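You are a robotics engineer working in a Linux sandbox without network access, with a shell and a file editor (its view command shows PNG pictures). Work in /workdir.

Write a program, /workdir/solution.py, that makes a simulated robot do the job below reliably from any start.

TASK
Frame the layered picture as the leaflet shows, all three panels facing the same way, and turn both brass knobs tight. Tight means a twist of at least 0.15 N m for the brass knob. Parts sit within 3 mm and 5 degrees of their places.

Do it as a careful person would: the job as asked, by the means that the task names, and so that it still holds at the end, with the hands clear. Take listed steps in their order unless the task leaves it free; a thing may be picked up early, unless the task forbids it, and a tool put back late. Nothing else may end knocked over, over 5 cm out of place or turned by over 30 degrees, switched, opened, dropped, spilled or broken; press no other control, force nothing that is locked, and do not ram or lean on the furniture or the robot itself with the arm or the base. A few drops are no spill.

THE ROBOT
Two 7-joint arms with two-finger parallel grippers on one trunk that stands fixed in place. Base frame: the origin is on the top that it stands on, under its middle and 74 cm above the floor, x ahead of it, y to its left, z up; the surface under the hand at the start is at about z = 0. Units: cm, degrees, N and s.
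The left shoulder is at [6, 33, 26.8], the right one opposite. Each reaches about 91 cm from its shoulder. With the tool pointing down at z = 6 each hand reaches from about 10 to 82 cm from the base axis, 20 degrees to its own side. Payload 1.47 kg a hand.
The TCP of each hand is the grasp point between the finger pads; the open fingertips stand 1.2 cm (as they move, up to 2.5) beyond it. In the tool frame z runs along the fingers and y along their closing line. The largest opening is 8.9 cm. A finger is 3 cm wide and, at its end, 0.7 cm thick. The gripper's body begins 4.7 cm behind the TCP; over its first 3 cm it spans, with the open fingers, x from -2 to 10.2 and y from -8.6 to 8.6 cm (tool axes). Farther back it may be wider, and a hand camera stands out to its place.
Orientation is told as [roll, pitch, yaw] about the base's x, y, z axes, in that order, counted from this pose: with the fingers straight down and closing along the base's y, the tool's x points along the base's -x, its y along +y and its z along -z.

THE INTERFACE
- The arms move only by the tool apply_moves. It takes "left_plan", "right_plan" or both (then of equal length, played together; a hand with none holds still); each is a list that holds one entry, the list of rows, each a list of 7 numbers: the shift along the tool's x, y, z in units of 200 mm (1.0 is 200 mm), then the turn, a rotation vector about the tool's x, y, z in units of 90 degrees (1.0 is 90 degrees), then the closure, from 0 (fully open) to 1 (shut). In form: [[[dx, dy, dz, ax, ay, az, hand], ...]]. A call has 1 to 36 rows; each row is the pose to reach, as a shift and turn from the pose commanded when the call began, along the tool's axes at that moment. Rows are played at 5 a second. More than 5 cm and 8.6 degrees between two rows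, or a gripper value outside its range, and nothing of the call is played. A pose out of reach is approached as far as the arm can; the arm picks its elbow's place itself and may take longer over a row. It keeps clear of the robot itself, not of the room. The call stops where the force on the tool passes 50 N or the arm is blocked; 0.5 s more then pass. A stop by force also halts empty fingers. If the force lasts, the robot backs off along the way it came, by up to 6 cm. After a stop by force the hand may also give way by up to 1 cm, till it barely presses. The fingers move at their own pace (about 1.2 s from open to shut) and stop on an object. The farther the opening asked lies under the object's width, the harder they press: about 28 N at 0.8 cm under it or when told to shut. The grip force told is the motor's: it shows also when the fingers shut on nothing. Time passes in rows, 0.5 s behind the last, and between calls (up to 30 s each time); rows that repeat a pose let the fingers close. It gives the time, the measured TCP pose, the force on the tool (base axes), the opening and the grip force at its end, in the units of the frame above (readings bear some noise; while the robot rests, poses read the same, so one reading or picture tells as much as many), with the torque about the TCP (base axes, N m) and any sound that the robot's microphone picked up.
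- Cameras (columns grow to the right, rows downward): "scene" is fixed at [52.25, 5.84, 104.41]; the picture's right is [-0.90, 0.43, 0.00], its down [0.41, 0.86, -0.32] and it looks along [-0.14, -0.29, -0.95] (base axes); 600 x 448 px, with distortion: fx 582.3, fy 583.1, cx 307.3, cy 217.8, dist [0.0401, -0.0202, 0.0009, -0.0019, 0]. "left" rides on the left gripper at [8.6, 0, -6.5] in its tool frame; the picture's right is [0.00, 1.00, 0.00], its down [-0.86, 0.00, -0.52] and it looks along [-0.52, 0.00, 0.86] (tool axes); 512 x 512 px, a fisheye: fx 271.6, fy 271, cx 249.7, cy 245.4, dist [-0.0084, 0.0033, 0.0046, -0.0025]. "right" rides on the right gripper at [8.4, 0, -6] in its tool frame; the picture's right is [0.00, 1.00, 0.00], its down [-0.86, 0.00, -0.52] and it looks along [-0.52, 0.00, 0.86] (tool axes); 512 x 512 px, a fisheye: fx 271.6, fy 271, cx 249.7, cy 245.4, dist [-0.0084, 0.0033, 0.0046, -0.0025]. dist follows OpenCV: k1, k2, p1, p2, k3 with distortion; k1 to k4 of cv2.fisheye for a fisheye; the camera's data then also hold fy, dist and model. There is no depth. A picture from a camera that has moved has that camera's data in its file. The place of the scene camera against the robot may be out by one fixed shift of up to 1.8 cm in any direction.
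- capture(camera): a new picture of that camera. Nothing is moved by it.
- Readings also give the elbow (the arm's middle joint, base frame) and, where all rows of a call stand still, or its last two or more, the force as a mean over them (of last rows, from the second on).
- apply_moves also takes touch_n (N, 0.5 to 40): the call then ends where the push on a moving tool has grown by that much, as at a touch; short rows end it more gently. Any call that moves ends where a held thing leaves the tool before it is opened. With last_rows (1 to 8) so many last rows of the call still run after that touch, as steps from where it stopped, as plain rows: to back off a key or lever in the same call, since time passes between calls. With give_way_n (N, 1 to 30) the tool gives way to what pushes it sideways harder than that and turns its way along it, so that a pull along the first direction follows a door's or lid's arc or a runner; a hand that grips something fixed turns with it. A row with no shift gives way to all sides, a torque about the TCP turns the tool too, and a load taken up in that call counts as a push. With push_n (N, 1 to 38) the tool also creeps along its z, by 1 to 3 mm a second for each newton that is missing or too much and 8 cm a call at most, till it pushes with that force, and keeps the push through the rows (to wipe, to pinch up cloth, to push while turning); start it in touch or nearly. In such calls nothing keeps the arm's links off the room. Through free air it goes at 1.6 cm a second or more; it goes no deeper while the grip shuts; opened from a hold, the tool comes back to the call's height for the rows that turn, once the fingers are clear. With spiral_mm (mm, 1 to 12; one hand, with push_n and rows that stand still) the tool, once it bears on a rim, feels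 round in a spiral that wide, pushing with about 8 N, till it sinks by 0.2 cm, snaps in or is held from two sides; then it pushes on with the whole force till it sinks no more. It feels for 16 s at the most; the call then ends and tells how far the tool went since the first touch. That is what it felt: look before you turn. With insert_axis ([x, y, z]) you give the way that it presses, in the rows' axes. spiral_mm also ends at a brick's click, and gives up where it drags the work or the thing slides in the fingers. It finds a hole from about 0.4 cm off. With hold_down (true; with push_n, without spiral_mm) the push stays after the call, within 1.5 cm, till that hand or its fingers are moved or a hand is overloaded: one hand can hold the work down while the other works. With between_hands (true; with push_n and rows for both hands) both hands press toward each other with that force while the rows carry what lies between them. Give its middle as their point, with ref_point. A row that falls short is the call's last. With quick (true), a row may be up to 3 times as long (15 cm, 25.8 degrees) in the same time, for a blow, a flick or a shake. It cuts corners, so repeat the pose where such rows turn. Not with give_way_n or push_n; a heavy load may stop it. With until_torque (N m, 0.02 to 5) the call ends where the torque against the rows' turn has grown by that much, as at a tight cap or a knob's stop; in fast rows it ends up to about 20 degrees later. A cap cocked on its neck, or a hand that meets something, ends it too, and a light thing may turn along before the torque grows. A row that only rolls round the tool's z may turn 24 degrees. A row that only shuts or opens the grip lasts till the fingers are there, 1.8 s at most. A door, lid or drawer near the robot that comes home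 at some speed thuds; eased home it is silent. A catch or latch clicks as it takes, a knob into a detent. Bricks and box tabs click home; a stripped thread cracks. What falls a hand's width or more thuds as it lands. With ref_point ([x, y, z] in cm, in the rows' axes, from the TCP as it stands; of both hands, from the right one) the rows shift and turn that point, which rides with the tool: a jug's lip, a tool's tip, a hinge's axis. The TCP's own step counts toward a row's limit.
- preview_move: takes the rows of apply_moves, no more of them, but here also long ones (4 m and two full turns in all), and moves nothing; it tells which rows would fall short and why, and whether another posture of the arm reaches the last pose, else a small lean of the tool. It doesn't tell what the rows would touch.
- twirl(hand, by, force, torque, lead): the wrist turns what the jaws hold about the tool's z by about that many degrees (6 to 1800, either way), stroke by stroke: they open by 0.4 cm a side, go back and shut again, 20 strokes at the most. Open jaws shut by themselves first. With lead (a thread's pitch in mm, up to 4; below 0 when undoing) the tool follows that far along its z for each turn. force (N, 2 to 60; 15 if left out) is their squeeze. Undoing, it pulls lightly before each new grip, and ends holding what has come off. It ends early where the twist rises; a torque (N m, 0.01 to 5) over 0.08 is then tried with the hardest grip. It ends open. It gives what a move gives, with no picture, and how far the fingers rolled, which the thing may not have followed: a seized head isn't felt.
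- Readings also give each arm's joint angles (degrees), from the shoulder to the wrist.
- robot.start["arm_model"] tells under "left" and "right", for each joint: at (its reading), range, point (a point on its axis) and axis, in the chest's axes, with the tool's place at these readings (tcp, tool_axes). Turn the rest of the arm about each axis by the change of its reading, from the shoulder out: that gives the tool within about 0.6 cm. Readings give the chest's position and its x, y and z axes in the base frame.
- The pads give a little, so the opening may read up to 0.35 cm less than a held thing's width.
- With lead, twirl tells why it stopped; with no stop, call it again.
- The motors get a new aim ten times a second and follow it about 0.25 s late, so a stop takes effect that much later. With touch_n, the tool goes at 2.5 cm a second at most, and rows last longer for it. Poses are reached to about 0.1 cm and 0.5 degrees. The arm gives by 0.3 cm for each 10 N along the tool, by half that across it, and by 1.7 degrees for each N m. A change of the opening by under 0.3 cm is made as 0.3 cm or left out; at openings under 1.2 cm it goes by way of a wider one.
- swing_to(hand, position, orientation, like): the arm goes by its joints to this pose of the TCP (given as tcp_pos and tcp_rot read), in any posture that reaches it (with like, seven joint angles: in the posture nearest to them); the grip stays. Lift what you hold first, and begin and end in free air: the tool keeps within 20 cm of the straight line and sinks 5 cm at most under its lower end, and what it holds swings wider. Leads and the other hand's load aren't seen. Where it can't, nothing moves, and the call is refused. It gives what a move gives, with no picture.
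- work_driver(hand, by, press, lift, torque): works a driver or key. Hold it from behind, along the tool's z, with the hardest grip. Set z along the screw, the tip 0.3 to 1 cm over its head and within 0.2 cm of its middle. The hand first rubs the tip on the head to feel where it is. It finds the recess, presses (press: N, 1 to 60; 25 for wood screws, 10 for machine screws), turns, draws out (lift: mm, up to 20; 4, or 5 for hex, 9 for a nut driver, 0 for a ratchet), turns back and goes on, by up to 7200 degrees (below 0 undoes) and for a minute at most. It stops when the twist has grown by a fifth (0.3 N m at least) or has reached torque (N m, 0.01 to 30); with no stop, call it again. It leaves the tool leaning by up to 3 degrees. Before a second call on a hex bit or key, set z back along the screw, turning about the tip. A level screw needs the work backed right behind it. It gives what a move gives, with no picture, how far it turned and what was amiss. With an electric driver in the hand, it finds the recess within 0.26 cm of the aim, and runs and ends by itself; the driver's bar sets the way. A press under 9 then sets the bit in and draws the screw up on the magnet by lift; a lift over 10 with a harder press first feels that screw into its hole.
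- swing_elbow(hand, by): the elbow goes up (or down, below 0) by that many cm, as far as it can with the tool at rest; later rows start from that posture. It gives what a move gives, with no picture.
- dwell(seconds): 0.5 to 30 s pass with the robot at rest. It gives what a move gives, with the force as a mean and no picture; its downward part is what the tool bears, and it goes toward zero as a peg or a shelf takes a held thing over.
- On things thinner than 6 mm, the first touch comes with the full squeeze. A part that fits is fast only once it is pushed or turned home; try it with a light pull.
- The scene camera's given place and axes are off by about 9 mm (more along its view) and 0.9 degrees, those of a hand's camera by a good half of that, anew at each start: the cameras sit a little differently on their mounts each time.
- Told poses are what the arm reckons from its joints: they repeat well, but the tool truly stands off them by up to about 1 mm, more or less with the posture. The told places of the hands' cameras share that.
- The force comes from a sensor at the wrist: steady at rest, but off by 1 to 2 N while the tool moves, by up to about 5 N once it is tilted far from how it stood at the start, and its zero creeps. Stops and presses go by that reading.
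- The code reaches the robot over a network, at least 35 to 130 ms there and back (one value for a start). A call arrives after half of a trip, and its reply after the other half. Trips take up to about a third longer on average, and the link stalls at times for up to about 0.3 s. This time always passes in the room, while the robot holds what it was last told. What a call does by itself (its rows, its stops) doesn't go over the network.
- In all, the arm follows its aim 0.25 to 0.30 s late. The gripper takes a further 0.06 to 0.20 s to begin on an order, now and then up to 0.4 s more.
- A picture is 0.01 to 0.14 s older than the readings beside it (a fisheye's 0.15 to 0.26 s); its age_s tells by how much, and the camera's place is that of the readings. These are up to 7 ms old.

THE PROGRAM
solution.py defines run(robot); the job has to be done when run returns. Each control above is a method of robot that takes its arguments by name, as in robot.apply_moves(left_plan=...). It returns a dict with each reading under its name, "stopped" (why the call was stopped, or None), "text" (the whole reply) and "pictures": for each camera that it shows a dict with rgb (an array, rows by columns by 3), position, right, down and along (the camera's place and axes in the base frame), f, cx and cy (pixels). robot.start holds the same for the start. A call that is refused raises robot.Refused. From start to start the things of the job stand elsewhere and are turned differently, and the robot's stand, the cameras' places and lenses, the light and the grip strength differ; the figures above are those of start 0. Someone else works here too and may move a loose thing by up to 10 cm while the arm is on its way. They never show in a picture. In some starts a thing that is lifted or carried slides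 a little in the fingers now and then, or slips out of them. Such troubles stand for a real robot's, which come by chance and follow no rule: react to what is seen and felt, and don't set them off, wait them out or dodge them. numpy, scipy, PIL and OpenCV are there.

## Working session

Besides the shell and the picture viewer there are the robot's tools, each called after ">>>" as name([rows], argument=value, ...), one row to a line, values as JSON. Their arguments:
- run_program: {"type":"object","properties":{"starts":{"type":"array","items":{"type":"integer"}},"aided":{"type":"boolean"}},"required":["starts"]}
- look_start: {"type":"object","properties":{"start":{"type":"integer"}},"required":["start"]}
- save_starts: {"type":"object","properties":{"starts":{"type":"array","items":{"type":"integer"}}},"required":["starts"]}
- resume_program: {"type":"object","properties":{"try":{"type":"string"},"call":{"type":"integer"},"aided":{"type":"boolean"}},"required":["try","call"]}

Start 0 reads:
time_s: 0.0
left_tcp_pos: [50.89, -0.95, 31.57]
left_tcp_rot: [0.0, 0.0, 0.0]
left_wrist_force: [0.0, 0.0, 0.0]
left_wrist_torque: [0.0, 0.0, 0.0]
left_grip_width: 8.89
left_finger_force: 0.0
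left_joint angles: [22.9, 17.9, 17.8, 80.5, -5.4, 82.4, -139.4]
left_elbow: [18.09, 26.19, 53.09]
right_tcp_pos: [38.92, -53.61, 31.12]
right_tcp_rot: [0.1, -0.1, 0.0]
right_wrist_force: [0.0, 0.0, 0.0]
right_wrist_torque: [0.0, 0.0, 0.0]
right_grip_width: 8.89
right_finger_force: 0.0
right_joint angles: [-58.4, -19.3, 22.3, 121.1, 7.5, 76.9, 141.1]
right_elbow: [5.0, -27.61, 56.1]
chest position: [0.01, 0.01, 26.79]
chest axes: [[1.0, 0.0004, 0.0], [-0.0004, 1.0, 0.0], [0.0, 0.0, 1.0]]
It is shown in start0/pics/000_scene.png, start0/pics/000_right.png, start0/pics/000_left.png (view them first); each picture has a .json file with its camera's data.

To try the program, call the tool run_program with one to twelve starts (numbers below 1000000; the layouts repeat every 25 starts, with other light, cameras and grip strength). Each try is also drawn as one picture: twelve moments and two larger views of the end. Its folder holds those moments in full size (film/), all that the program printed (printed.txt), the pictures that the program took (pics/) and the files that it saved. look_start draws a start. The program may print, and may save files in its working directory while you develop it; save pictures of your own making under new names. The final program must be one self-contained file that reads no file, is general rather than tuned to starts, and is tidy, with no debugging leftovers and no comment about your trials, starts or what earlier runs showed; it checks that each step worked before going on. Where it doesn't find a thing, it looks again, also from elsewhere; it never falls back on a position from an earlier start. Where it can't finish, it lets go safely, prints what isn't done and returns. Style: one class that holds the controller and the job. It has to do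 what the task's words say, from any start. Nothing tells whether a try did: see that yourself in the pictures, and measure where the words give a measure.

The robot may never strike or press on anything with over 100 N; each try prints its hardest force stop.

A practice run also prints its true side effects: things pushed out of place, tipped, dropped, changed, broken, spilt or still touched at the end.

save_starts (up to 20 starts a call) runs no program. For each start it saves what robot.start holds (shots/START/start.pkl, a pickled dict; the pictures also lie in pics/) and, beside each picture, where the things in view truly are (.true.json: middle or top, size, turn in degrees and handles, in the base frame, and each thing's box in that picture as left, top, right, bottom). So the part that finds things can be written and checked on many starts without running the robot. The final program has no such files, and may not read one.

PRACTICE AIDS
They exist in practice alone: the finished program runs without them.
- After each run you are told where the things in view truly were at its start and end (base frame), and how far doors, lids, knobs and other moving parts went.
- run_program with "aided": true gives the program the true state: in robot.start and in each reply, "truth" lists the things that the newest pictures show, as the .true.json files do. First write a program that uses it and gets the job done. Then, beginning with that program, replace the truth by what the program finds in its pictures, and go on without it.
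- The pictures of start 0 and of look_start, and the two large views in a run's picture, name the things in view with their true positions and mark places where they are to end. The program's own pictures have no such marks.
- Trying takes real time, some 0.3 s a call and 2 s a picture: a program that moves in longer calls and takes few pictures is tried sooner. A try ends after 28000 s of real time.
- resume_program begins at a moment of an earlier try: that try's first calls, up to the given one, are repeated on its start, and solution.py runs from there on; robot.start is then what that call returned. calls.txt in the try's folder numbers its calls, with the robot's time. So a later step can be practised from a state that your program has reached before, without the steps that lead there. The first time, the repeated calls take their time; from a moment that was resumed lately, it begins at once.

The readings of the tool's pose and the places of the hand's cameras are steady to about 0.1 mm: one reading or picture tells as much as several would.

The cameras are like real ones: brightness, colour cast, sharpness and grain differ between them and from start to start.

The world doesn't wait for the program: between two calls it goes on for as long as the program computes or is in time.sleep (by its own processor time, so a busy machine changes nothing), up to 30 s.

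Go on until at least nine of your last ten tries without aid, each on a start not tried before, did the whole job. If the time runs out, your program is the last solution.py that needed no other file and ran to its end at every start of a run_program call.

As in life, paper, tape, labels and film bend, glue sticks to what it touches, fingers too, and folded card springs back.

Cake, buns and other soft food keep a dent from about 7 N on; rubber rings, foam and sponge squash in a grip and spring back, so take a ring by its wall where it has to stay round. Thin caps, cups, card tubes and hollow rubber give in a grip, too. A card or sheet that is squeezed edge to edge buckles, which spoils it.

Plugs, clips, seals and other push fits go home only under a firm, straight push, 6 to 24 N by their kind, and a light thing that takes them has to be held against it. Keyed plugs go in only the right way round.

```bash
cd /workdir; ls -laR . | head -50; cat start0/pics/*.json; nproc; free -g; python3 -c "import cv2, scipy, numpy; print(cv2.__version__, scipy.__version__, numpy.__version__)"
```

```text
.:
total 16
drwxr-xr-x  4 agent agent 4096 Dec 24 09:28 .
drwxr-xr-x 22 root  root  4096 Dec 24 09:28 ..
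drwxr-xr-x  2 agent agent 4096 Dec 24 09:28 pics
drwxr-xr-x  3 agent agent 4096 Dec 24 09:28 start0

./pics:
total 8
drwxr-xr-x 2 agent agent 4096 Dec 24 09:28 .
drwxr-xr-x 4 agent agent 4096 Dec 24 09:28 ..

./start0:
total 12
drwxr-xr-x 3 agent agent 4096 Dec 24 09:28 .
drwxr-xr-x 4 agent agent 4096 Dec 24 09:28 ..
drwxr-xr-x 2 agent agent 4096 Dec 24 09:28 pics

./start0/pics:
total 1176
drwxr-xr-x 2 agent agent   4096 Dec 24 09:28 .
drwxr-xr-x 3 agent agent   4096 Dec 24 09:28 ..
-rw-r--r-- 1 agent agent    270 Jan  1  1970 000_left.json
-rw-r--r-- 1 agent agent 342154 Jan  1  1970 000_left.png
-rw-r--r-- 1 agent agent    271 Jan  1  1970 000_right.json
-rw-r--r-- 1 agent agent 409766 Jan  1  1970 000_right.png
-rw-r--r-- 1 agent agent    272 Jan  1  1970 000_scene.json
-rw-r--r-- 1 agent agent 422054 Jan  1  1970 000_scene.png
{"position": [42.23, -0.99, 38.06], "right": [-0.0011, 1.0, -0.0002], "down": [0.8557, 0.0011, 0.5175], "along": [0.5175, 0.0004, -0.8557], "f": 271.6, "cx": 249.7, "cy": 245.4, "fy": 271.0, "dist": [-0.0084, 0.0033, 0.0046, -0.0025], "model": "fisheye", "age_s": 0.197}{"position": [30.62, -53.59, 37.16], "right": [-0.0001, 1.0, 0.0016], "down": [0.8551, -0.0007, 0.5185], "along": [0.5185, 0.0015, -0.8551], "f": 271.6, "cx": 249.7, "cy": 245.4, "fy": 271.0, "dist": [-0.0084, 0.0033, 0.0046, -0.0025], "model": "fisheye", "age_s": 0.183}{"position": [52.25, 5.84, 104.41], "right": [-0.9023, 0.431, 0.0], "down": [0.4087, 0.8555, -0.318], "along": [-0.1371, -0.2869, -0.9481], "f": 582.3, "cx": 307.3, "cy": 217.8, "fy": 583.1, "dist": [0.0401, -0.0202, 0.0009, -0.0019, 0], "model": "radial", "age_s": 0.083}2
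               total        used        free      shared  buff/cache   available
Mem:               3           0           3           0           0           3
Swap:              0           0           0
4.12.0 1.16.1 2.3.5
```

View /workdir/start0/pics/000_scene.png

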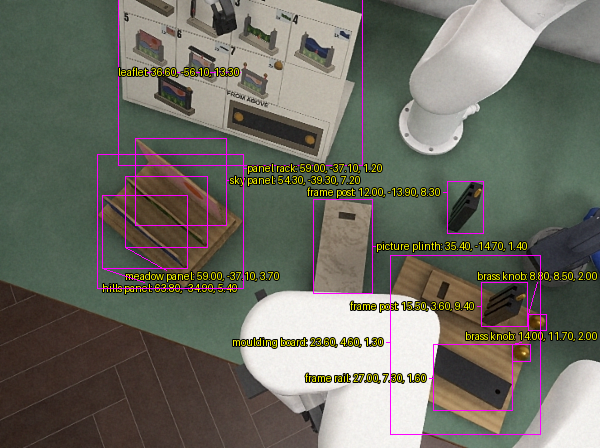

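View /workdir/start0/pics/000_right.png

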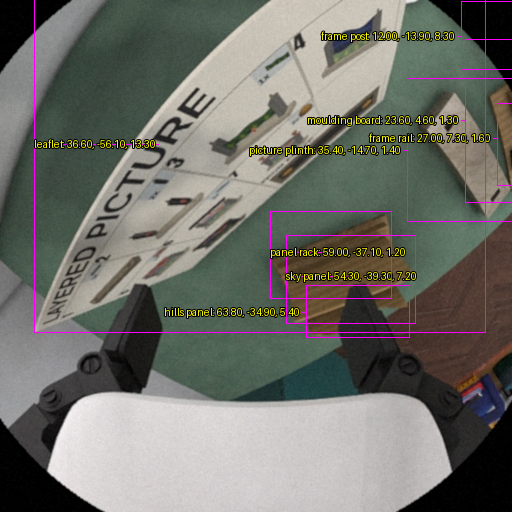

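View /workdir/start0/pics/000_left.png

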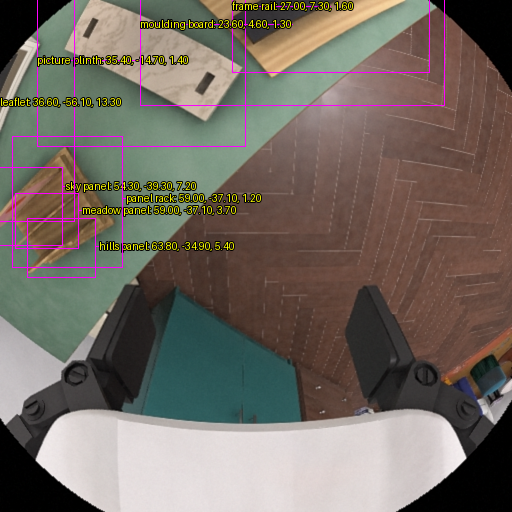

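>>> save_starts(starts=[0,1,2,3,4,5,6,7,8,9,10,11,12,13,14])

```text
shots/0: start.pkl, pics/000_scene.true.json, pics/000_right.true.json, pics/000_left.true.json
shots/1: start.pkl, pics/000_scene.true.json, pics/000_right.true.json, pics/000_left.true.json
shots/2: start.pkl, pics/000_scene.true.json, pics/000_right.true.json, pics/000_left.true.json
shots/3: start.pkl, pics/000_scene.true.json, pics/000_right.true.json, pics/000_left.true.json
shots/4: start.pkl, pics/000_scene.true.json, pics/000_right.true.json, pics/000_left.true.json
shots/5: start.pkl, pics/000_scene.true.json, pics/000_right.true.json, pics/000_left.true.json
shots/6: start.pkl, pics/000_scene.true.json, pics/000_right.true.json, pics/000_left.true.json
shots/7: start.pkl, pics/000_scene.true.json, pics/000_right.true.json, pics/000_left.true.json
shots/8: start.pkl, pics/000_scene.true.json, pics/000_right.true.json, pics/000_left.true.json
shots/9: start.pkl, pics/000_scene.true.json, pics/000_right.true.json, pics/000_left.true.json
shots/10: start.pkl, pics/000_scene.true.json, pics/000_right.true.json, pics/000_left.true.json
shots/11: start.pkl, pics/000_scene.true.json, pics/000_right.true.json, pics/000_left.true.json
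shots/12: start.pkl, pics/000_scene.true.json, pics/000_right.true.json, pics/000_left.true.json
shots/13: start.pkl, pics/000_scene.true.json, pics/000_right.true.json, pics/000_left.true.json
shots/14: start.pkl, pics/000_scene.true.json, pics/000_right.true.json, pics/000_left.true.json
```

>>> look_start(start=1)

```text
time_s: 0.0
left_tcp_pos: [46.28, -0.54, 29.82]
left_tcp_rot: [0.0, 0.0, 0.1]
left_wrist_force: [0.0, 0.0, 0.0]
left_wrist_torque: [0.0, 0.0, 0.0]
left_grip_width: 8.88
left_finger_force: 0.1
left_joint angles: [25.7, 9.2, 15.5, 94.6, -2.5, 76.5, -138.4]
left_elbow: [14.1, 27.6, 54.92]
right_tcp_pos: [41.88, -50.72, 33.6]
right_tcp_rot: [0.0, 0.1, 0.0]
right_wrist_force: [0.0, 0.0, 0.0]
right_wrist_torque: [0.0, 0.0, 0.0]
right_grip_width: 8.88
right_finger_force: 0.0
right_joint angles: [-65.2, -18.7, 32.7, 114.8, 10.0, 81.2, 144.5]
right_elbow: [6.41, -27.1, 55.99]
chest position: [0.02, -0.01, 26.8]
chest axes: [[1.0, 0.0004, 0.0], [-0.0004, 1.0, 0.0], [0.0, 0.0, 1.0]]
pictures: runs/002_start1/pics/000_scene.png, runs/002_start1/pics/000_right.png, runs/002_start1/pics/000_left.png
```

```bash
cd /workdir; ls shots/0 shots/0/pics; cat shots/0/pics/000_scene.true.json; echo; python3 -c "
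import pickle
d=pickle.load(open('shots/0/start.pkl','rb'))
for k,v in d.items():
    if k=='pictures':
        for c,p in v.items(): print(c,{a:(b if a!='rgb' else b.shape) for a,b in p.items()})
    else: print(k,repr(v))
"
```

```text
shots/0:
pics
start.pkl

shots/0/pics:
000_left.json
000_left.png
000_left.true.json
000_right.json
000_right.png
000_right.true.json
000_scene.json
000_scene.png
000_scene.true.json
{"time_s": 0.0, "things": [{"name": "picture plinth", "centre": [35.4, -14.7, 1.4], "size": [25.0, 8.5, 2.8], "yaw": -124.0, "tilt": 0, "foot_top_z": [0.0, 2.8], "box": [313, 199, 372, 293]}, {"name": "frame post", "centre": [15.5, 3.6, 9.4], "size": [2.0, 4.6, 16.6], "yaw": 129.0, "tilt": 0, "foot_top_z": [1.1, 17.7], "box": [481, 282, 527, 326]}, {"name": "frame post", "centre": [12.0, -13.9, 8.3], "size": [2.0, 4.6, 16.6], "yaw": 135.0, "tilt": 0, "foot_top_z": [0.0, 16.6], "box": [447, 181, 483, 233]}, {"name": "frame rail", "centre": [27.0, 7.3, 1.6], "size": [22.6, 4.6, 1.6], "yaw": 125.0, "tilt": 0, "foot_top_z": [0.8, 2.4], "box": [433, 344, 512, 410]}, {"name": "meadow panel", "centre": [59.0, -37.1, 3.7], "size": [18.1, 0.4, 5.4], "yaw": 115.0, "tilt": 0, "foot_top_z": [1.0, 6.4], "box": [125, 176, 207, 247]}, {"name": "hills panel", "centre": [63.8, -34.9, 5.4], "size": [18.1, 0.4, 8.8], "yaw": 115.0, "tilt": 0, "foot_top_z": [1.0, 9.8], "box": [102, 195, 187, 268]}, {"name": "sky panel", "centre": [54.3, -39.3, 7.2], "size": [18.1, 0.4, 12.4], "yaw": 115.0, "tilt": 0, "foot_top_z": [1.0, 13.4], "box": [135, 138, 226, 225]}, {"name": "brass knob", "centre": [14.0, 11.7, 2.0], "size": [2.6, 2.5, 2.4], "yaw": 13.0, "tilt": 0, "foot_top_z": [0.8, 3.3], "box": [512, 344, 530, 361]}, {"name": "brass knob", "centre": [8.8, 8.5, 2.0], "size": [2.6, 2.5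, 2.4], "yaw": 171.0, "tilt": 0, "foot_top_z": [0.8, 3.3], "box": [528, 314, 546, 330]}, {"name": "leaflet", "centre": [36.6, -56.1, 13.3], "size": [42.0, 19.3, 26.5], "yaw": 135.0, "tilt": 0, "foot_top_z": [0.0, 26.5], "box": [118, -15, 362, 165]}, {"name": "panel rack", "centre": [59.0, -37.1, 1.2], "size": [21.5, 16.0, 2.4], "yaw": 115.0, "tilt": 0, "foot_top_z": [0.0, 2.4], "box": [97, 154, 243, 288]}, {"name": "moulding board", "centre": [23.6, 4.6, 1.3], "size": [25.0, 22.0, 2.6], "yaw": 129.0, "tilt": 0, "foot_top_z": [0.0, 2.6], "box": [390, 255, 540, 434]}]}
stopped None
text 'time_s: 0.0\nleft_tcp_pos: [50.89, -0.95, 31.57]\nleft_tcp_rot: [0.0, 0.0, 0.0]\nleft_wrist_force: [0.0, 0.0, 0.0]\nleft_wrist_torque: [0.0, 0.0, 0.0]\nleft_grip_width: 8.89\nleft_finger_force: 0.0\nleft_joint angles: [22.9, 17.9, 17.8, 80.5, -5.4, 82.4, -139.4]\nleft_elbow: [18.09, 26.19, 53.09]\nright_tcp_pos: [38.92, -53.61, 31.12]\nright_tcp_rot: [0.1, -0.1, 0.0]\nright_wrist_force: [0.0, 0.0, 0.0]\nright_wrist_torque: [0.0, 0.0, 0.0]\nright_grip_width: 8.89\nright_finger_force: 0.0\nright_joint angles: [-58.4, -19.3, 22.3, 121.1, 7.5, 76.9, 141.1]\nright_elbow: [5.0, -27.61, 56.1]\nchest position: [0.01, 0.01, 26.79]\nchest axes: [[1.0, 0.0004, 0.0], [-0.0004, 1.0, 0.0], [0.0, 0.0, 1.0]]'
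time_s 0.0
left_tcp_pos [50.89, -0.95, 31.57]
left_tcp_rot [0.0, 0.0, 0.0]
left_wrist_force [0.0, 0.0, 0.0]
left_wrist_torque [0.0, 0.0, 0.0]
left_grip_width 8.89
left_finger_force 0.0
left_joint angles [22.9, 17.9, 17.8, 80.5, -5.4, 82.4, -139.4]
left_elbow [18.09, 26.19, 53.09]
right_tcp_pos [38.92, -53.61, 31.12]
right_tcp_rot [0.1, -0.1, 0.0]
right_wrist_force [0.0, 0.0, 0.0]
right_wrist_torque [0.0, 0.0, 0.0]
right_grip_width 8.89
right_finger_force 0.0
right_joint angles [-58.4, -19.3, 22.3, 121.1, 7.5, 76.9, 141.1]
right_elbow [5.0, -27.61, 56.1]
chest position [0.01, 0.01, 26.79]
chest axes [[1.0, 0.0004, 0.0], [-0.0004, 1.0, 0.0], [0.0, 0.0, 1.0]]
scene {'position': array([ 52.25,   5.84, 104.41]), 'right': array([-0.9023,  0.431 ,  0.    ]), 'down': array([ 0.4087,  0.8555, -0.318 ]), 'along': array([-0.1371, -0.2869, -0.9481]), 'f': 582.3, 'cx': 307.3, 'cy': 217.8, 'fy': 583.1, 'dist': array([ 0.0401, -0.0202,  0.0009, -0.0019,  0.    ]), 'model': 'radial', 'age_s': 0.083, 'rgb': (448, 600, 3)}
right {'position': array([ 30.62, -53.59,  37.16]), 'right': array([-1.0e-04,  1.0e+00,  1.6e-03]), 'down': array([ 8.551e-01, -7.000e-04,  5.185e-01]), 'along': array([ 0.5185,  0.0015, -0.8551]), 'f': 271.6, 'cx': 249.7, 'cy': 245.4, 'fy': 271.0, 'dist': array([-0.0084,  0.0033,  0.0046, -0.0025]), 'model': 'fisheye', 'age_s': 0.183, 'rgb': (512, 512, 3)}
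left {'position': array([42.23, -0.99, 38.06]), 'right': array([-1.1e-03,  1.0e+00, -2.0e-04]), 'down': array([0.8557, 0.0011, 0.5175]), 'along': array([ 5.175e-01,  4.000e-04, -8.557e-01]), 'f': 271.6, 'cx': 249.7, 'cy': 245.4, 'fy': 271.0, 'dist': array([-0.0084,  0.0033,  0.0046, -0.0025]), 'model': 'fisheye', 'age_s': 0.197, 'rgb': (512, 512, 3)}
arm_model {'left': {'at': [22.88, 17.94, 17.76, 80.51, -5.43, 82.38, -139.42], 'range': [[-175.0, 175.0], [-116.0, 118.0], [-175.0, 175.0], [-3.0, 181.0], [-175.0, 175.0], [-95.0, 178.0], [-175.0, 175.0]], 'point': [[6.0, 33.0, 0.0], [6.0, 33.0, 0.0], [14.32, 29.49, 27.88], [18.08, 26.17, 26.34], [45.13, 3.99, 29.45], [45.13, 3.99, 29.45], [50.9, -0.95, 19.75]], 'axis': [[0.0, 0.0, -1.0], [0.3888, 0.9213, 0.0], [-0.2838, 0.1198, -0.9514], [0.6377, 0.7646, -0.094], [-0.7531, 0.6444, 0.1325], [0.6501, 0.7598, -0.0001], [0.0, 0.0001, 1.0]], 'slides': [False, False, False, False, False, False, False], 'tcp': [50.9, -0.96, 4.77], 'tool_axes': [[-1.0, -0.0004, 0.0], [-0.0004, 1.0, -0.0001], [0.0, -0.0001, -1.0]]}, 'right': {'at': [-58.43, -19.29, 22.33, 121.12, 7.53, 76.94, 141.08], 'range': [[-175.0, 175.0], [-116.0, 118.0], [-175.0, 175.0], [-3.0, 181.0], [-175.0, 175.0], [-95.0, 178.0], [-175.0, 175.0]], 'point': [[6.0, -33.0, 0.0], [6.0, -33.0, 0.0], [0.93, -24.75, 27.66], [5.03, -27.61, 29.26], [32.97, -48.89, 29.0], [32.97, -48.89, 29.0], [38.89, -53.65, 19.3]], 'axis': [[0.0, 0.0, 1.0], [0.852, 0.5236, 0.0], [-0.173, 0.2815, 0.9439], [0.6003, 0.7899, -0.1255], [0.7579, -0.6119, -0.2262], [0.6286, 0.7777, 0.0022], [0.0013, 0.0018, -1.0]], 'slides': [False, False, False, False, False, False, False], 'tcp': [38.91, -53.62, 4.32], 'tool_axes': [[-1.0, 0.0006, -0.0013], [0.0006, 1.0, 0.0018], [0.0013, 0.0018, -1.0]]}}
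```

```bash
cd /workdir; mkdir -p v; cat > mont.py <<'E'
import sys, cv2, numpy as np
def mont(files,out,cols=3,scale=1.0,labels=None):
    ims=[cv2.imread(f) if isinstance(f,str) else f for f in files]
    ims=[cv2.resize(i,None,fx=scale,fy=scale,interpolation=cv2.INTER_CUBIC if scale>1 else cv2.INTER_AREA) for i in ims]
    h=max(i.shape[0] for i in ims); w=max(i.shape[1] for i in ims)
    rows=(len(ims)+cols-1)//cols
    M=np.zeros((rows*h,cols*w,3),np.uint8)
    for k,i in enumerate(ims):
        r,c=divmod(k,cols); M[r*h:r*h+i.shape[0],c*w:c*w+i.shape[1]]=i
        lab=labels[k] if labels else (files[k][-28:] if isinstance(files[k],str) else str(k))
        cv2.putText(M,lab,(c*w+3,r*h+12),cv2.FONT_HERSHEY_SIMPLEX,0.4,(0,255,255),1)
    cv2.imwrite(out,M)
if __name__=='__main__':
    mont(sys.argv[4:],sys.argv[1],int(sys.argv[2]),float(sys.argv[3]))
E
python3 mont.py v/a.png 3 1 shots/{0,1,2,3,4,5}/pics/000_scene.png;python3 mont.py v/b.png 3 1 shots/{6,7,8,9,10,11,12,13,14}/pics/000_scene.png
```

```text
(no output)
```

View /workdir/v/a.png

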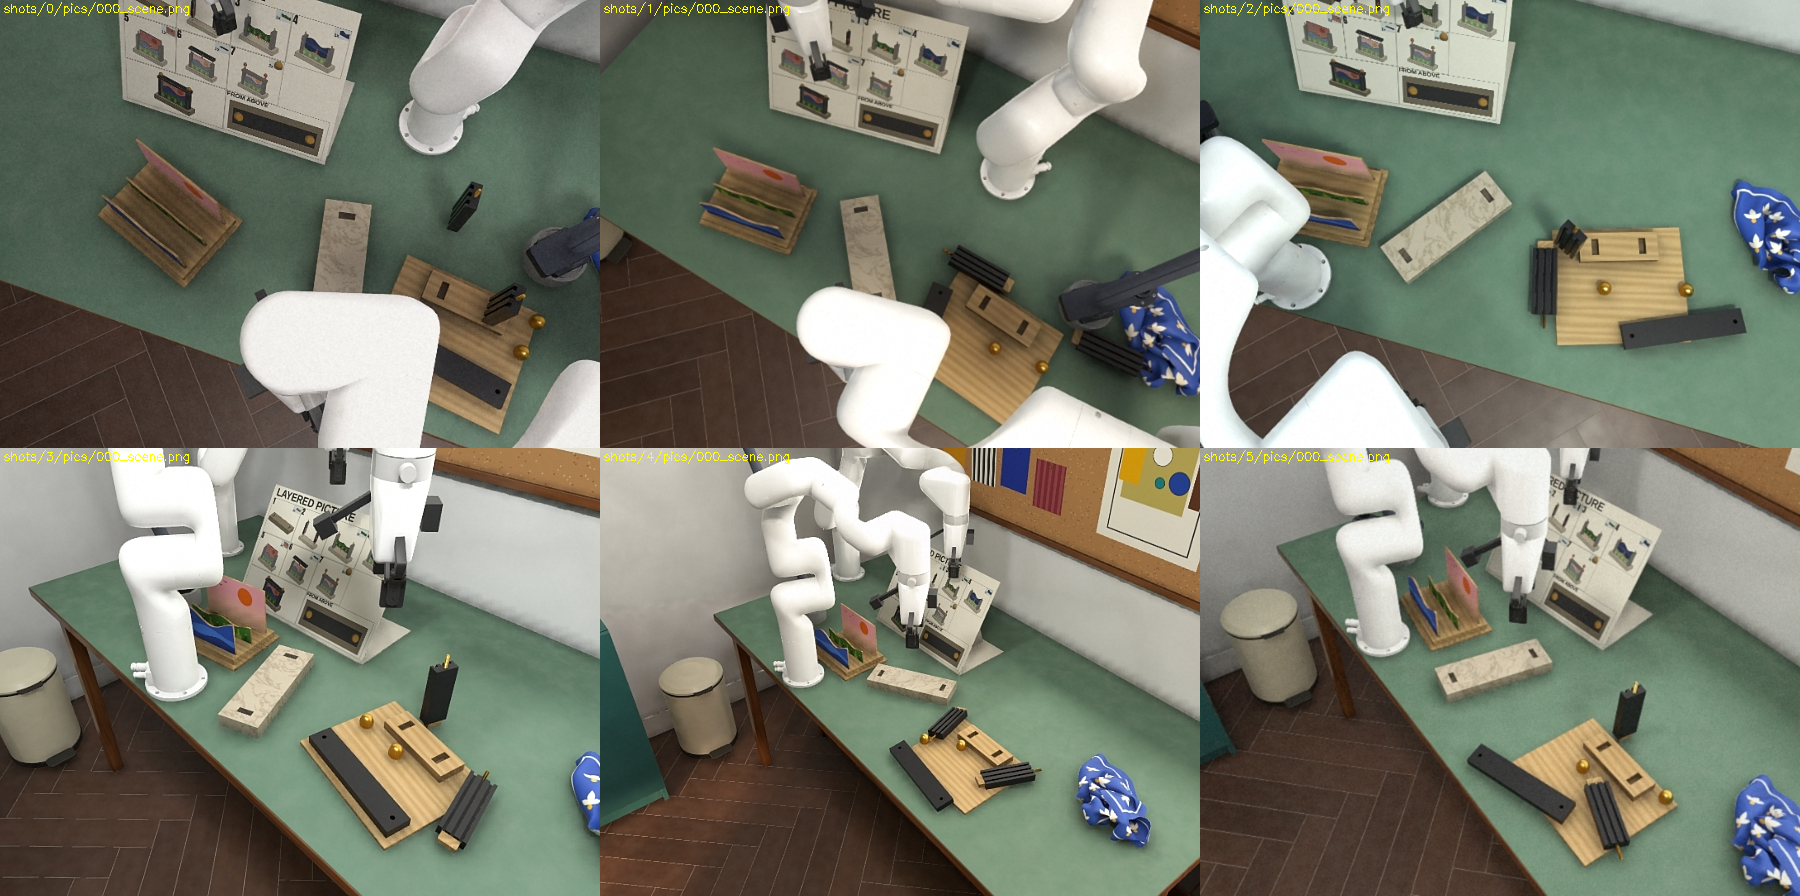

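View /workdir/v/b.png

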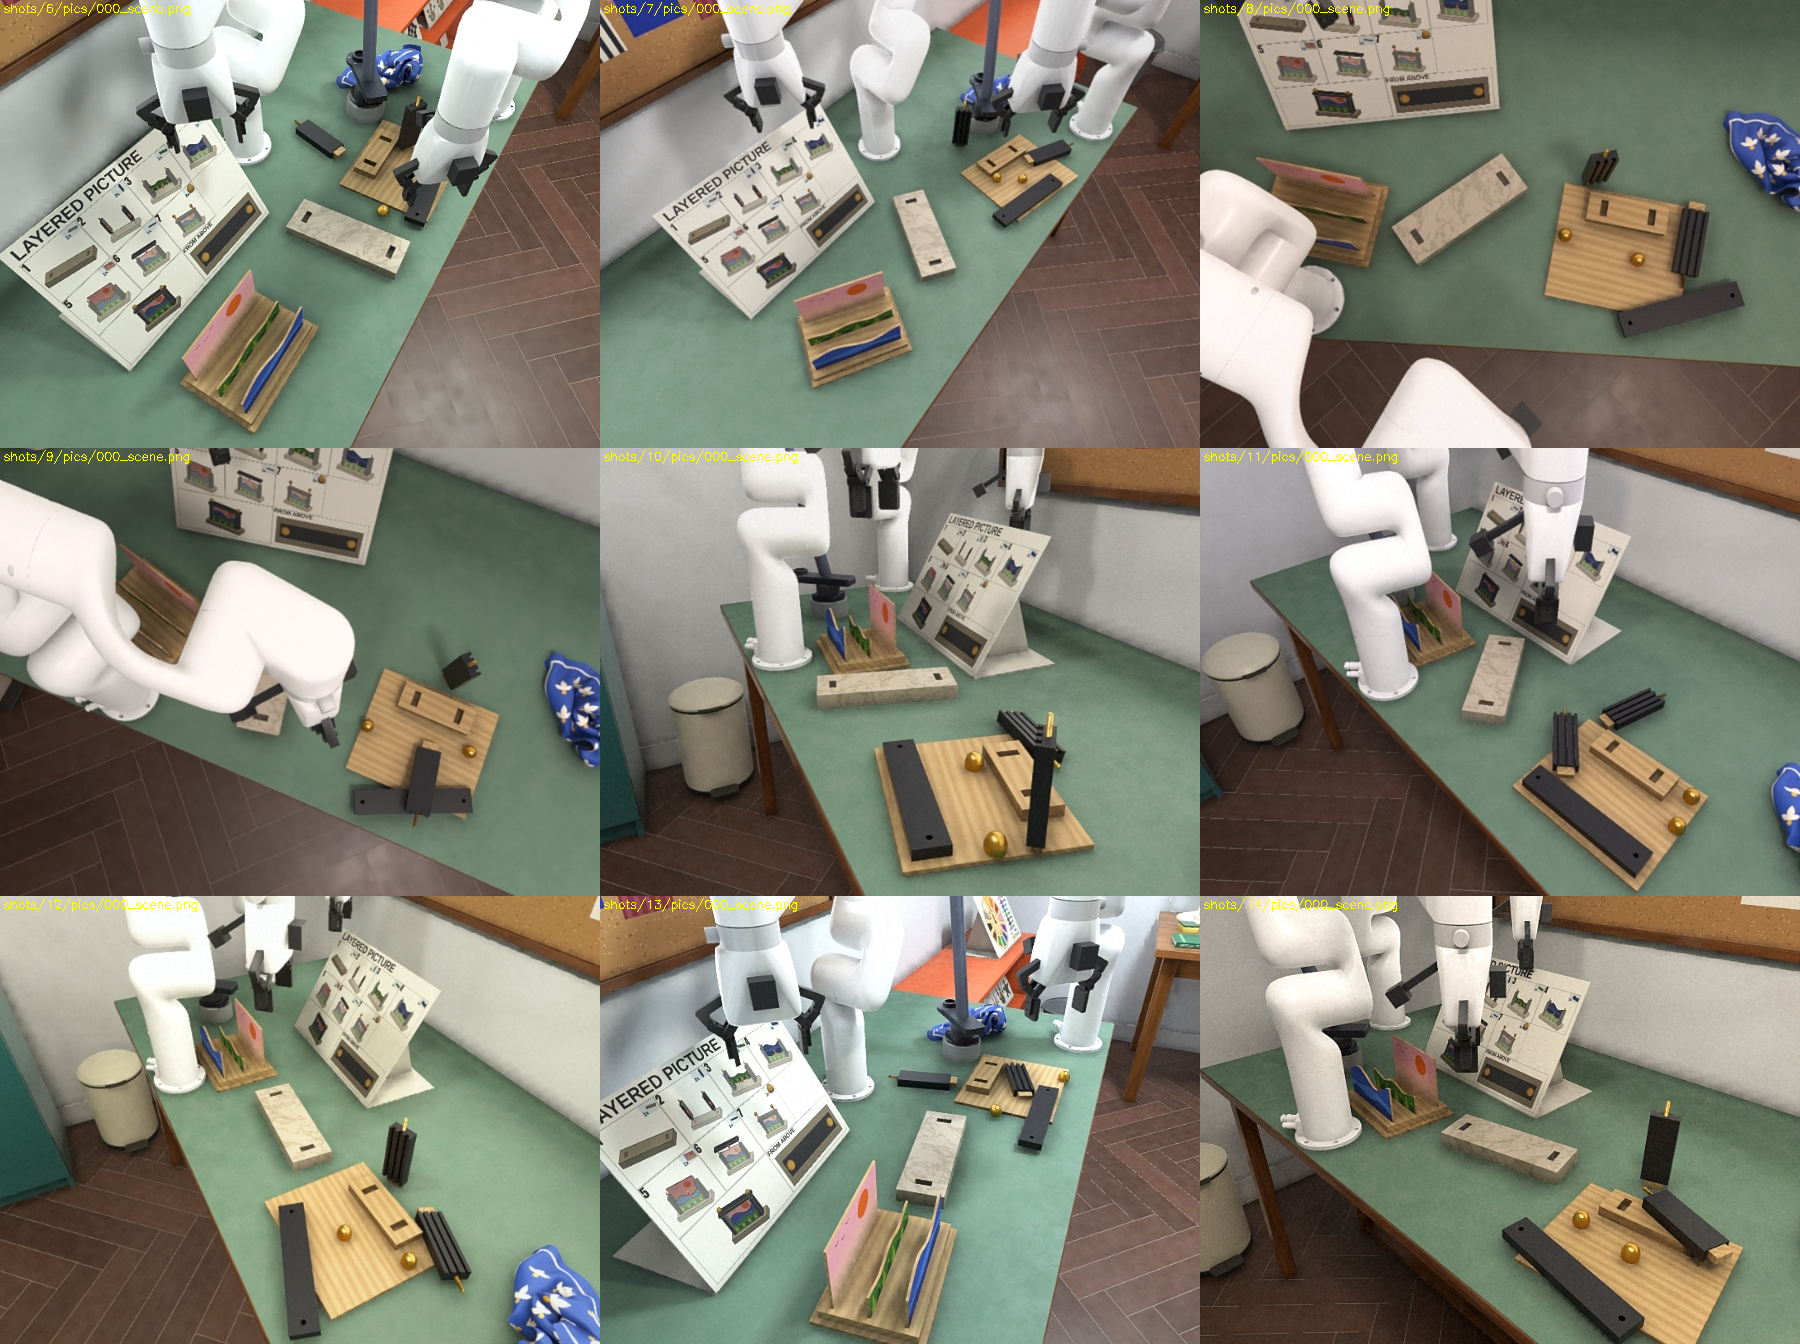

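>>> save_starts(starts=[15,16,17,18,19,20,21,22,23,24,25,26,27,28,50,51])

```text
shots/15: start.pkl, pics/000_scene.true.json, pics/000_right.true.json, pics/000_left.true.json
shots/16: start.pkl, pics/000_scene.true.json, pics/000_right.true.json, pics/000_left.true.json
shots/17: start.pkl, pics/000_scene.true.json, pics/000_right.true.json, pics/000_left.true.json
shots/18: start.pkl, pics/000_scene.true.json, pics/000_right.true.json, pics/000_left.true.json
shots/19: start.pkl, pics/000_scene.true.json, pics/000_right.true.json, pics/000_left.true.json
shots/20: start.pkl, pics/000_scene.true.json, pics/000_right.true.json, pics/000_left.true.json
shots/21: start.pkl, pics/000_scene.true.json, pics/000_right.true.json, pics/000_left.true.json
shots/22: start.pkl, pics/000_scene.true.json, pics/000_right.true.json, pics/000_left.true.json
shots/23: start.pkl, pics/000_scene.true.json, pics/000_right.true.json, pics/000_left.true.json
shots/24: start.pkl, pics/000_scene.true.json, pics/000_right.true.json, pics/000_left.true.json
shots/25: start.pkl, pics/000_scene.true.json, pics/000_right.true.json, pics/000_left.true.json
shots/26: start.pkl, pics/000_scene.true.json, pics/000_right.true.json, pics/000_left.true.json
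shots/27: start.pkl, pics/000_scene.true.json, pics/000_right.true.json, pics/000_left.true.json
shots/28: start.pkl, pics/000_scene.true.json, pics/000_right.true.json, pics/000_left.true.json
shots/50: start.pkl, pics/000_scene.true.json, pics/000_right.true.json, pics/000_left.true.json
shots/51: start.pkl, pics/000_scene.true.json, pics/000_right.true.json, pics/000_left.true.json
```

```bash
cd /workdir; python3 mont.py v/b.png 3 1 shots/{15,16,17,18,19,20,21,22,23,24,25,26}/pics/000_scene.png; cat > tab.py <<'E'
import json,pickle,sys,glob
def things(s):
    out=[]
    for c in ['scene','left','right']:
        for t in json.load(open(f'shots/{s}/pics/000_{c}.true.json'))['things']:
            if not any(o['name']==t['name'] and o['centre']==t['centre'] for o in out): out.append(t)
    return out
if __name__=='__main__':
  for s in list(range(29))+[50,51]:
    d=pickle.load(open(f'shots/{s}/start.pkl','rb'))
    T=things(s)
    f=lambda v:'('+','.join('%.0f'%x for x in v)+')'
    r=f'S{s} cam{f(d["pictures"]["scene"]["position"])} L{f(d["left_tcp_pos"])} R{f(d["right_tcp_pos"])} '
    for t in T:
        n=t['name'].split()[-1]
        if n=='panel': continue
        c=t.get('centre')
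        r+=f" {n}({c[0]:.0f},{c[1]:.0f}"+(f",{c[2]}" if n in('post','rail','knob') else '')+(f" y{t['yaw']:.0f}" if n!='knob' else '')+(f" t{t['tilt']}" if t['tilt'] else '')+")"
    print(r)
E
python3 tab.py
```

```text
S0 cam(52,6,104) L(51,-1,32) R(39,-54,31)  plinth(35,-15 y-124) post(16,4,9.4 y129) post(12,-14,8.3 y135) rail(27,7,1.6 y125) knob(14,12,2.0) knob(9,8,2.0) leaflet(37,-56 y135) rack(59,-37 y115) board(24,5 y129)
S1 cam(40,9,111) L(46,-1,30) R(42,-51,34)  plinth(41,-22 y-94) post(-2,10,1.2 y140 t88) post(20,-13,1.5 y45 t90) rail(34,-2,1.6 y-128) knob(13,9,2.0) knob(21,4,2.0) leaflet(33,-61 y149) board(22,2 y132) rack(62,-39 y146)
S2 cam(32,-68,110) L(46,-7,27) R(19,-71,30)  plinth(35,-39 y8) post(46,-58,1.5 y-28 t91) post(53,-54,9.1 y16) rail(64,-77,1.6 y158) knob(55,-64,2.0) knob(69,-72,2.0) leaflet(45,-4 y-39) rack(17,-21 y-41)
S3 cam(34,-111,66) L(39,-7,36) R(45,-49,33)  plinth(26,-36 y66) post(59,-64,1.7 y121 t87) post(57,-44,8.3 y-67) rail(42,-59,1.6 y-59) knob(49,-53,2.0) knob(44,-46,2.0) leaflet(36,-5 y-43) board(48,-55 y-59) rack(13,-17 y-35)
S4 cam(59,-174,111) L(49,-5,25) R(43,-50,29)  plinth(39,-35 y165) post(68,-69,1.8 y116 t90) post(51,-52,1.8 y-45 t87) rail(46,-71,1.5 y128 t11) knob(46,-59,2.0) knob(56,-60,2.0) leaflet(44,-7 y-44) board(56,-65 y-45) rack(17,-22 y-43)
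S5 cam(52,-134,101) L(46,-2,26) R(41,-49,30)  plinth(34,-40 y-147) post(61,-73,1.8 y153 t90) post(64,-53,8.3 y-55) rail(44,-69,1.6 y-29 t8) knob(72,-67,2.0) knob(56,-63,2.0) leaflet(47,-8 y-38) board(58,-66 y-47) rack(18,-22 y-53)
S6 cam(90,-36,85) L(46,-4,23) R(36,-40,34)  plinth(39,-16 y50) post(16,5,9.1 y16) post(8,-15,1.0 y-107 t90) rail(29,6,1.6 y-38) knob(10,8,2.0) knob(34,-7,1.2 t90) leaflet(35,-53 y133) board(22,3 y137) rack(59,-40 y136)
S7 cam(95,-35,88) L(39,-5,34) R(34,-51,36)  plinth(40,-25 y10) post(17,16,1.8 y82 t90) post(9,-9,8.3 y165) rail(33,5,1.6 y122) knob(24,-2,2.0) knob(26,5,2.0) leaflet(36,-58 y135) board(23,5 y122)
S8 cam(27,-63,106) L(39,-6,31) R(19,-71,27)  plinth(38,-39 y-6) post(65,-72,1.8 y126 t90) post(61,-51,8.3 y59) rail(55,-79,1.6 y153) knob(56,-68,2.0) knob(49,-55,2.0) leaflet(46,-8 y-35) rack(18,-22 y-53)
S9 cam(31,-63,104) L(39,-5,28) R(37,-52,31)  plinth(34,-41 y56) post(53,-72,3.2 y69 t79) post(68,-56,8.3 y179) rail(50,-75,1.6 y-21) knob(65,-70,2.0) knob(48,-58,2.0) leaflet(50,-6 y-34) rack(16,-20 y-60) board(57,-65 y-45)
S10 cam(66,-122,43) L(50,-3,25) R(37,-52,35)  plinth(34,-42 y28) post(65,-74,9.1 y4) post(61,-51,1.5 y-144 t90) rail(49,-70,1.6 y-60) knob(61,-76,2.0) knob(55,-61,2.0) leaflet(41,-8 y-48) board(55,-66 y-60) rack(21,-25 y-50)
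S11 cam(34,-106,69) L(39,-6,32) R(38,-47,32)  plinth(29,-32 y82) post(43,-49,1.8 y-66 t90) post(58,-39,1.0 y105 t90) rail(45,-65,1.6 y-42) knob(60,-66,2.0) knob(64,-60,2.0) leaflet(37,-4 y-45) board(50,-59 y-42) rack(11,-16 y-54)
S12 cam(65,-117,70) L(39,-5,33) R(37,-45,34)  plinth(39,-42 y129) post(73,-65,1.8 y-135 t87) post(63,-52,8.3 y61) rail(51,-75,1.5 y114 t7) knob(68,-69,2.0) knob(57,-67,2.0) leaflet(46,-9 y-48) board(57,-65 y-45) rack(16,-22 y-46)
S13 cam(105,-56,61) L(39,-3,28) R(38,-51,29)  plinth(38,-25 y-36) post(19,6,1.8 y-178 t90) post(10,-16,1.0 y48 t90) rail(34,2,1.6 y-44) knob(23,16,2.0) knob(29,-6,1.6 t26) leaflet(32,-58 y138) board(20,4 y136) rack(60,-41 y143)
S14 cam(40,-122,54) L(46,-2,28) R(36,-52,26)  plinth(42,-40 y147) post(66,-64,3.6 y140 t90) post(67,-51,8.3 y-116) rail(49,-72,1.6 y126) knob(58,-68,2.0) knob(52,-61,2.0) leaflet(41,-6 y-48) board(59,-67 y-38) rack(18,-22 y-52)
S15 cam(23,-117,61) L(39,-7,30) R(37,-53,34)  plinth(35,-42 y119) post(45,-61,1.8 y-64 t90) post(58,-47,8.3 y50) rail(55,-75,1.6 y-137) knob(53,-50,1.6 t25) knob(49,-57,2.0) leaflet(41,-8 y-59) rack(16,-22 y-54) board(57,-65 y-45)
S16 cam(72,-177,110) L(46,-1,35) R(38,-53,36)  plinth(36,-43 y75) post(72,-68,9.1 y8) post(65,-53,8.3 y136) rail(45,-68,1.6 y159) knob(73,-75,1.2 t90) knob(55,-63,2.0) leaflet(46,-8 y-41) board(56,-66 y-50)
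S17 cam(31,-71,105) L(39,-7,33) R(19,-71,27)  plinth(38,-42 y136) post(69,-70,1.8 y109 t90) post(64,-51,8.3 y16) rail(53,-77,1.6 y-9 t5) knob(46,-63,2.0) knob(50,-57,2.0) leaflet(48,-7 y-26) rack(18,-23 y-37)
S18 cam(143,-10,84) L(39,-4,29) R(40,-46,27)  plinth(43,-22 y8) post(30,-4,1.8 y123 t90) post(13,-14,8.3 y-80) rail(30,8,1.6 y129) knob(5,8,1.2 t101) knob(24,2,2.0) leaflet(30,-56 y143) board(24,3 y129) rack(62,-41 y112)
S19 cam(70,-133,97) L(46,-7,26) R(37,-52,33)  plinth(41,-48 y31) post(69,-67,1.8 y157 t90) post(68,-44,1.0 y32 t90) rail(51,-70,1.6 y-42) knob(61,-67,2.0) knob(67,-75,1.2 t90) leaflet(49,-8 y-45) board(56,-65 y-42) rack(16,-21 y-52)
S20 cam(95,-33,89) L(46,-2,35) R(42,-49,29)  plinth(39,-27 y110) post(16,-2,3.6 y-40 t90) post(9,-7,8.3 y-53) rail(30,7,1.6 y133) knob(5,5,1.2 t90) knob(27,-4,2.0) leaflet(30,-58 y124) rack(63,-41 y138) board(24,2 y133)
S21 cam(111,-29,78) L(46,-2,30) R(40,-44,34)  plinth(38,-24 y144) post(16,19,1.5 y-38 t91) post(15,-17,8.3 y-73) rail(27,9,1.6 y142) knob(7,15,1.2 t90) knob(25,0,2.0) leaflet(40,-57 y133) board(22,3 y142) rack(62,-42 y120)
S22 cam(70,-162,133) L(46,-7,26) R(39,-48,36)  plinth(35,-41 y-21) post(66,-71,1.8 y159 t90) post(62,-48,8.3 y-179) rail(57,-77,1.6 y-38) knob(74,-66,2.0) knob(52,-58,2.0) leaflet(40,-8 y-40) rack(17,-21 y-54) board(58,-66 y-43)
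S23 cam(76,-21,101) L(46,1,33) R(40,-47,29)  plinth(43,-21 y-11) post(15,1,9.4 y138) post(28,-17,3.2 y-11 t80) rail(22,11,1.6 y174) knob(32,-0,2.0) leaflet(37,-57 y138) rack(62,-42 y109) board(23,3 y138)
S24 cam(38,-154,79) L(49,-0,34) R(19,-71,32)  plinth(36,-43 y97) post(68,-70,1.8 y157 t90) post(66,-54,8.3 y161) rail(48,-68,1.6 y-64) knob(76,-68,1.2 t161) knob(58,-62,2.0) leaflet(43,-9 y-57)
S25 cam(54,4,106) L(46,-3,23) R(38,-47,30)  plinth(35,-15 y-124) post(16,4,9.4 y129) post(12,-14,8.3 y135) rail(27,7,1.6 y125) knob(14,12,2.0) knob(9,8,2.0) leaflet(37,-56 y135) board(24,5 y129) rack(59,-37 y115)
S26 cam(59,27,140) L(39,-7,35) R(45,-47,27)  plinth(41,-22 y-94) post(-2,10,1.2 y140 t88) post(20,-13,1.5 y45 t90) rail(34,-2,1.6 y-128) knob(13,9,2.0) knob(21,4,2.0) leaflet(33,-61 y149) rack(62,-39 y146) board(22,2 y132)
S27 cam(38,-82,107) L(39,-4,34) R(19,-71,29)  plinth(35,-39 y8) post(46,-58,1.5 y-28 t91) post(53,-54,9.1 y16) rail(64,-77,1.6 y158) knob(55,-64,2.0) knob(69,-72,2.0) leaflet(45,-4 y-39) rack(17,-21 y-41)
S28 cam(64,-107,62) L(39,-7,33) R(34,-53,36)  plinth(26,-36 y66) post(59,-64,1.7 y121 t87) post(57,-44,8.3 y-67) rail(42,-59,1.6 y-59) knob(49,-53,2.0) knob(44,-46,2.0) leaflet(36,-5 y-43) board(48,-55 y-59) rack(13,-17 y-35)
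S50 cam(66,-3,105) L(46,-8,27) R(37,-38,30)  plinth(35,-15 y-124) post(16,4,9.4 y129) post(12,-14,8.3 y135) rail(27,7,1.6 y125) knob(14,12,2.0) knob(9,8,2.0) leaflet(37,-56 y135) rack(59,-37 y115) board(24,5 y129)
S51 cam(41,1,112) L(46,-6,23) R(42,-46,28)  plinth(41,-22 y-94) post(-2,10,1.2 y140 t88) post(20,-13,1.5 y45 t90) rail(34,-2,1.6 y-128) knob(13,9,2.0) knob(21,4,2.0) leaflet(33,-61 y149) board(22,2 y132) rack(62,-39 y146)
```

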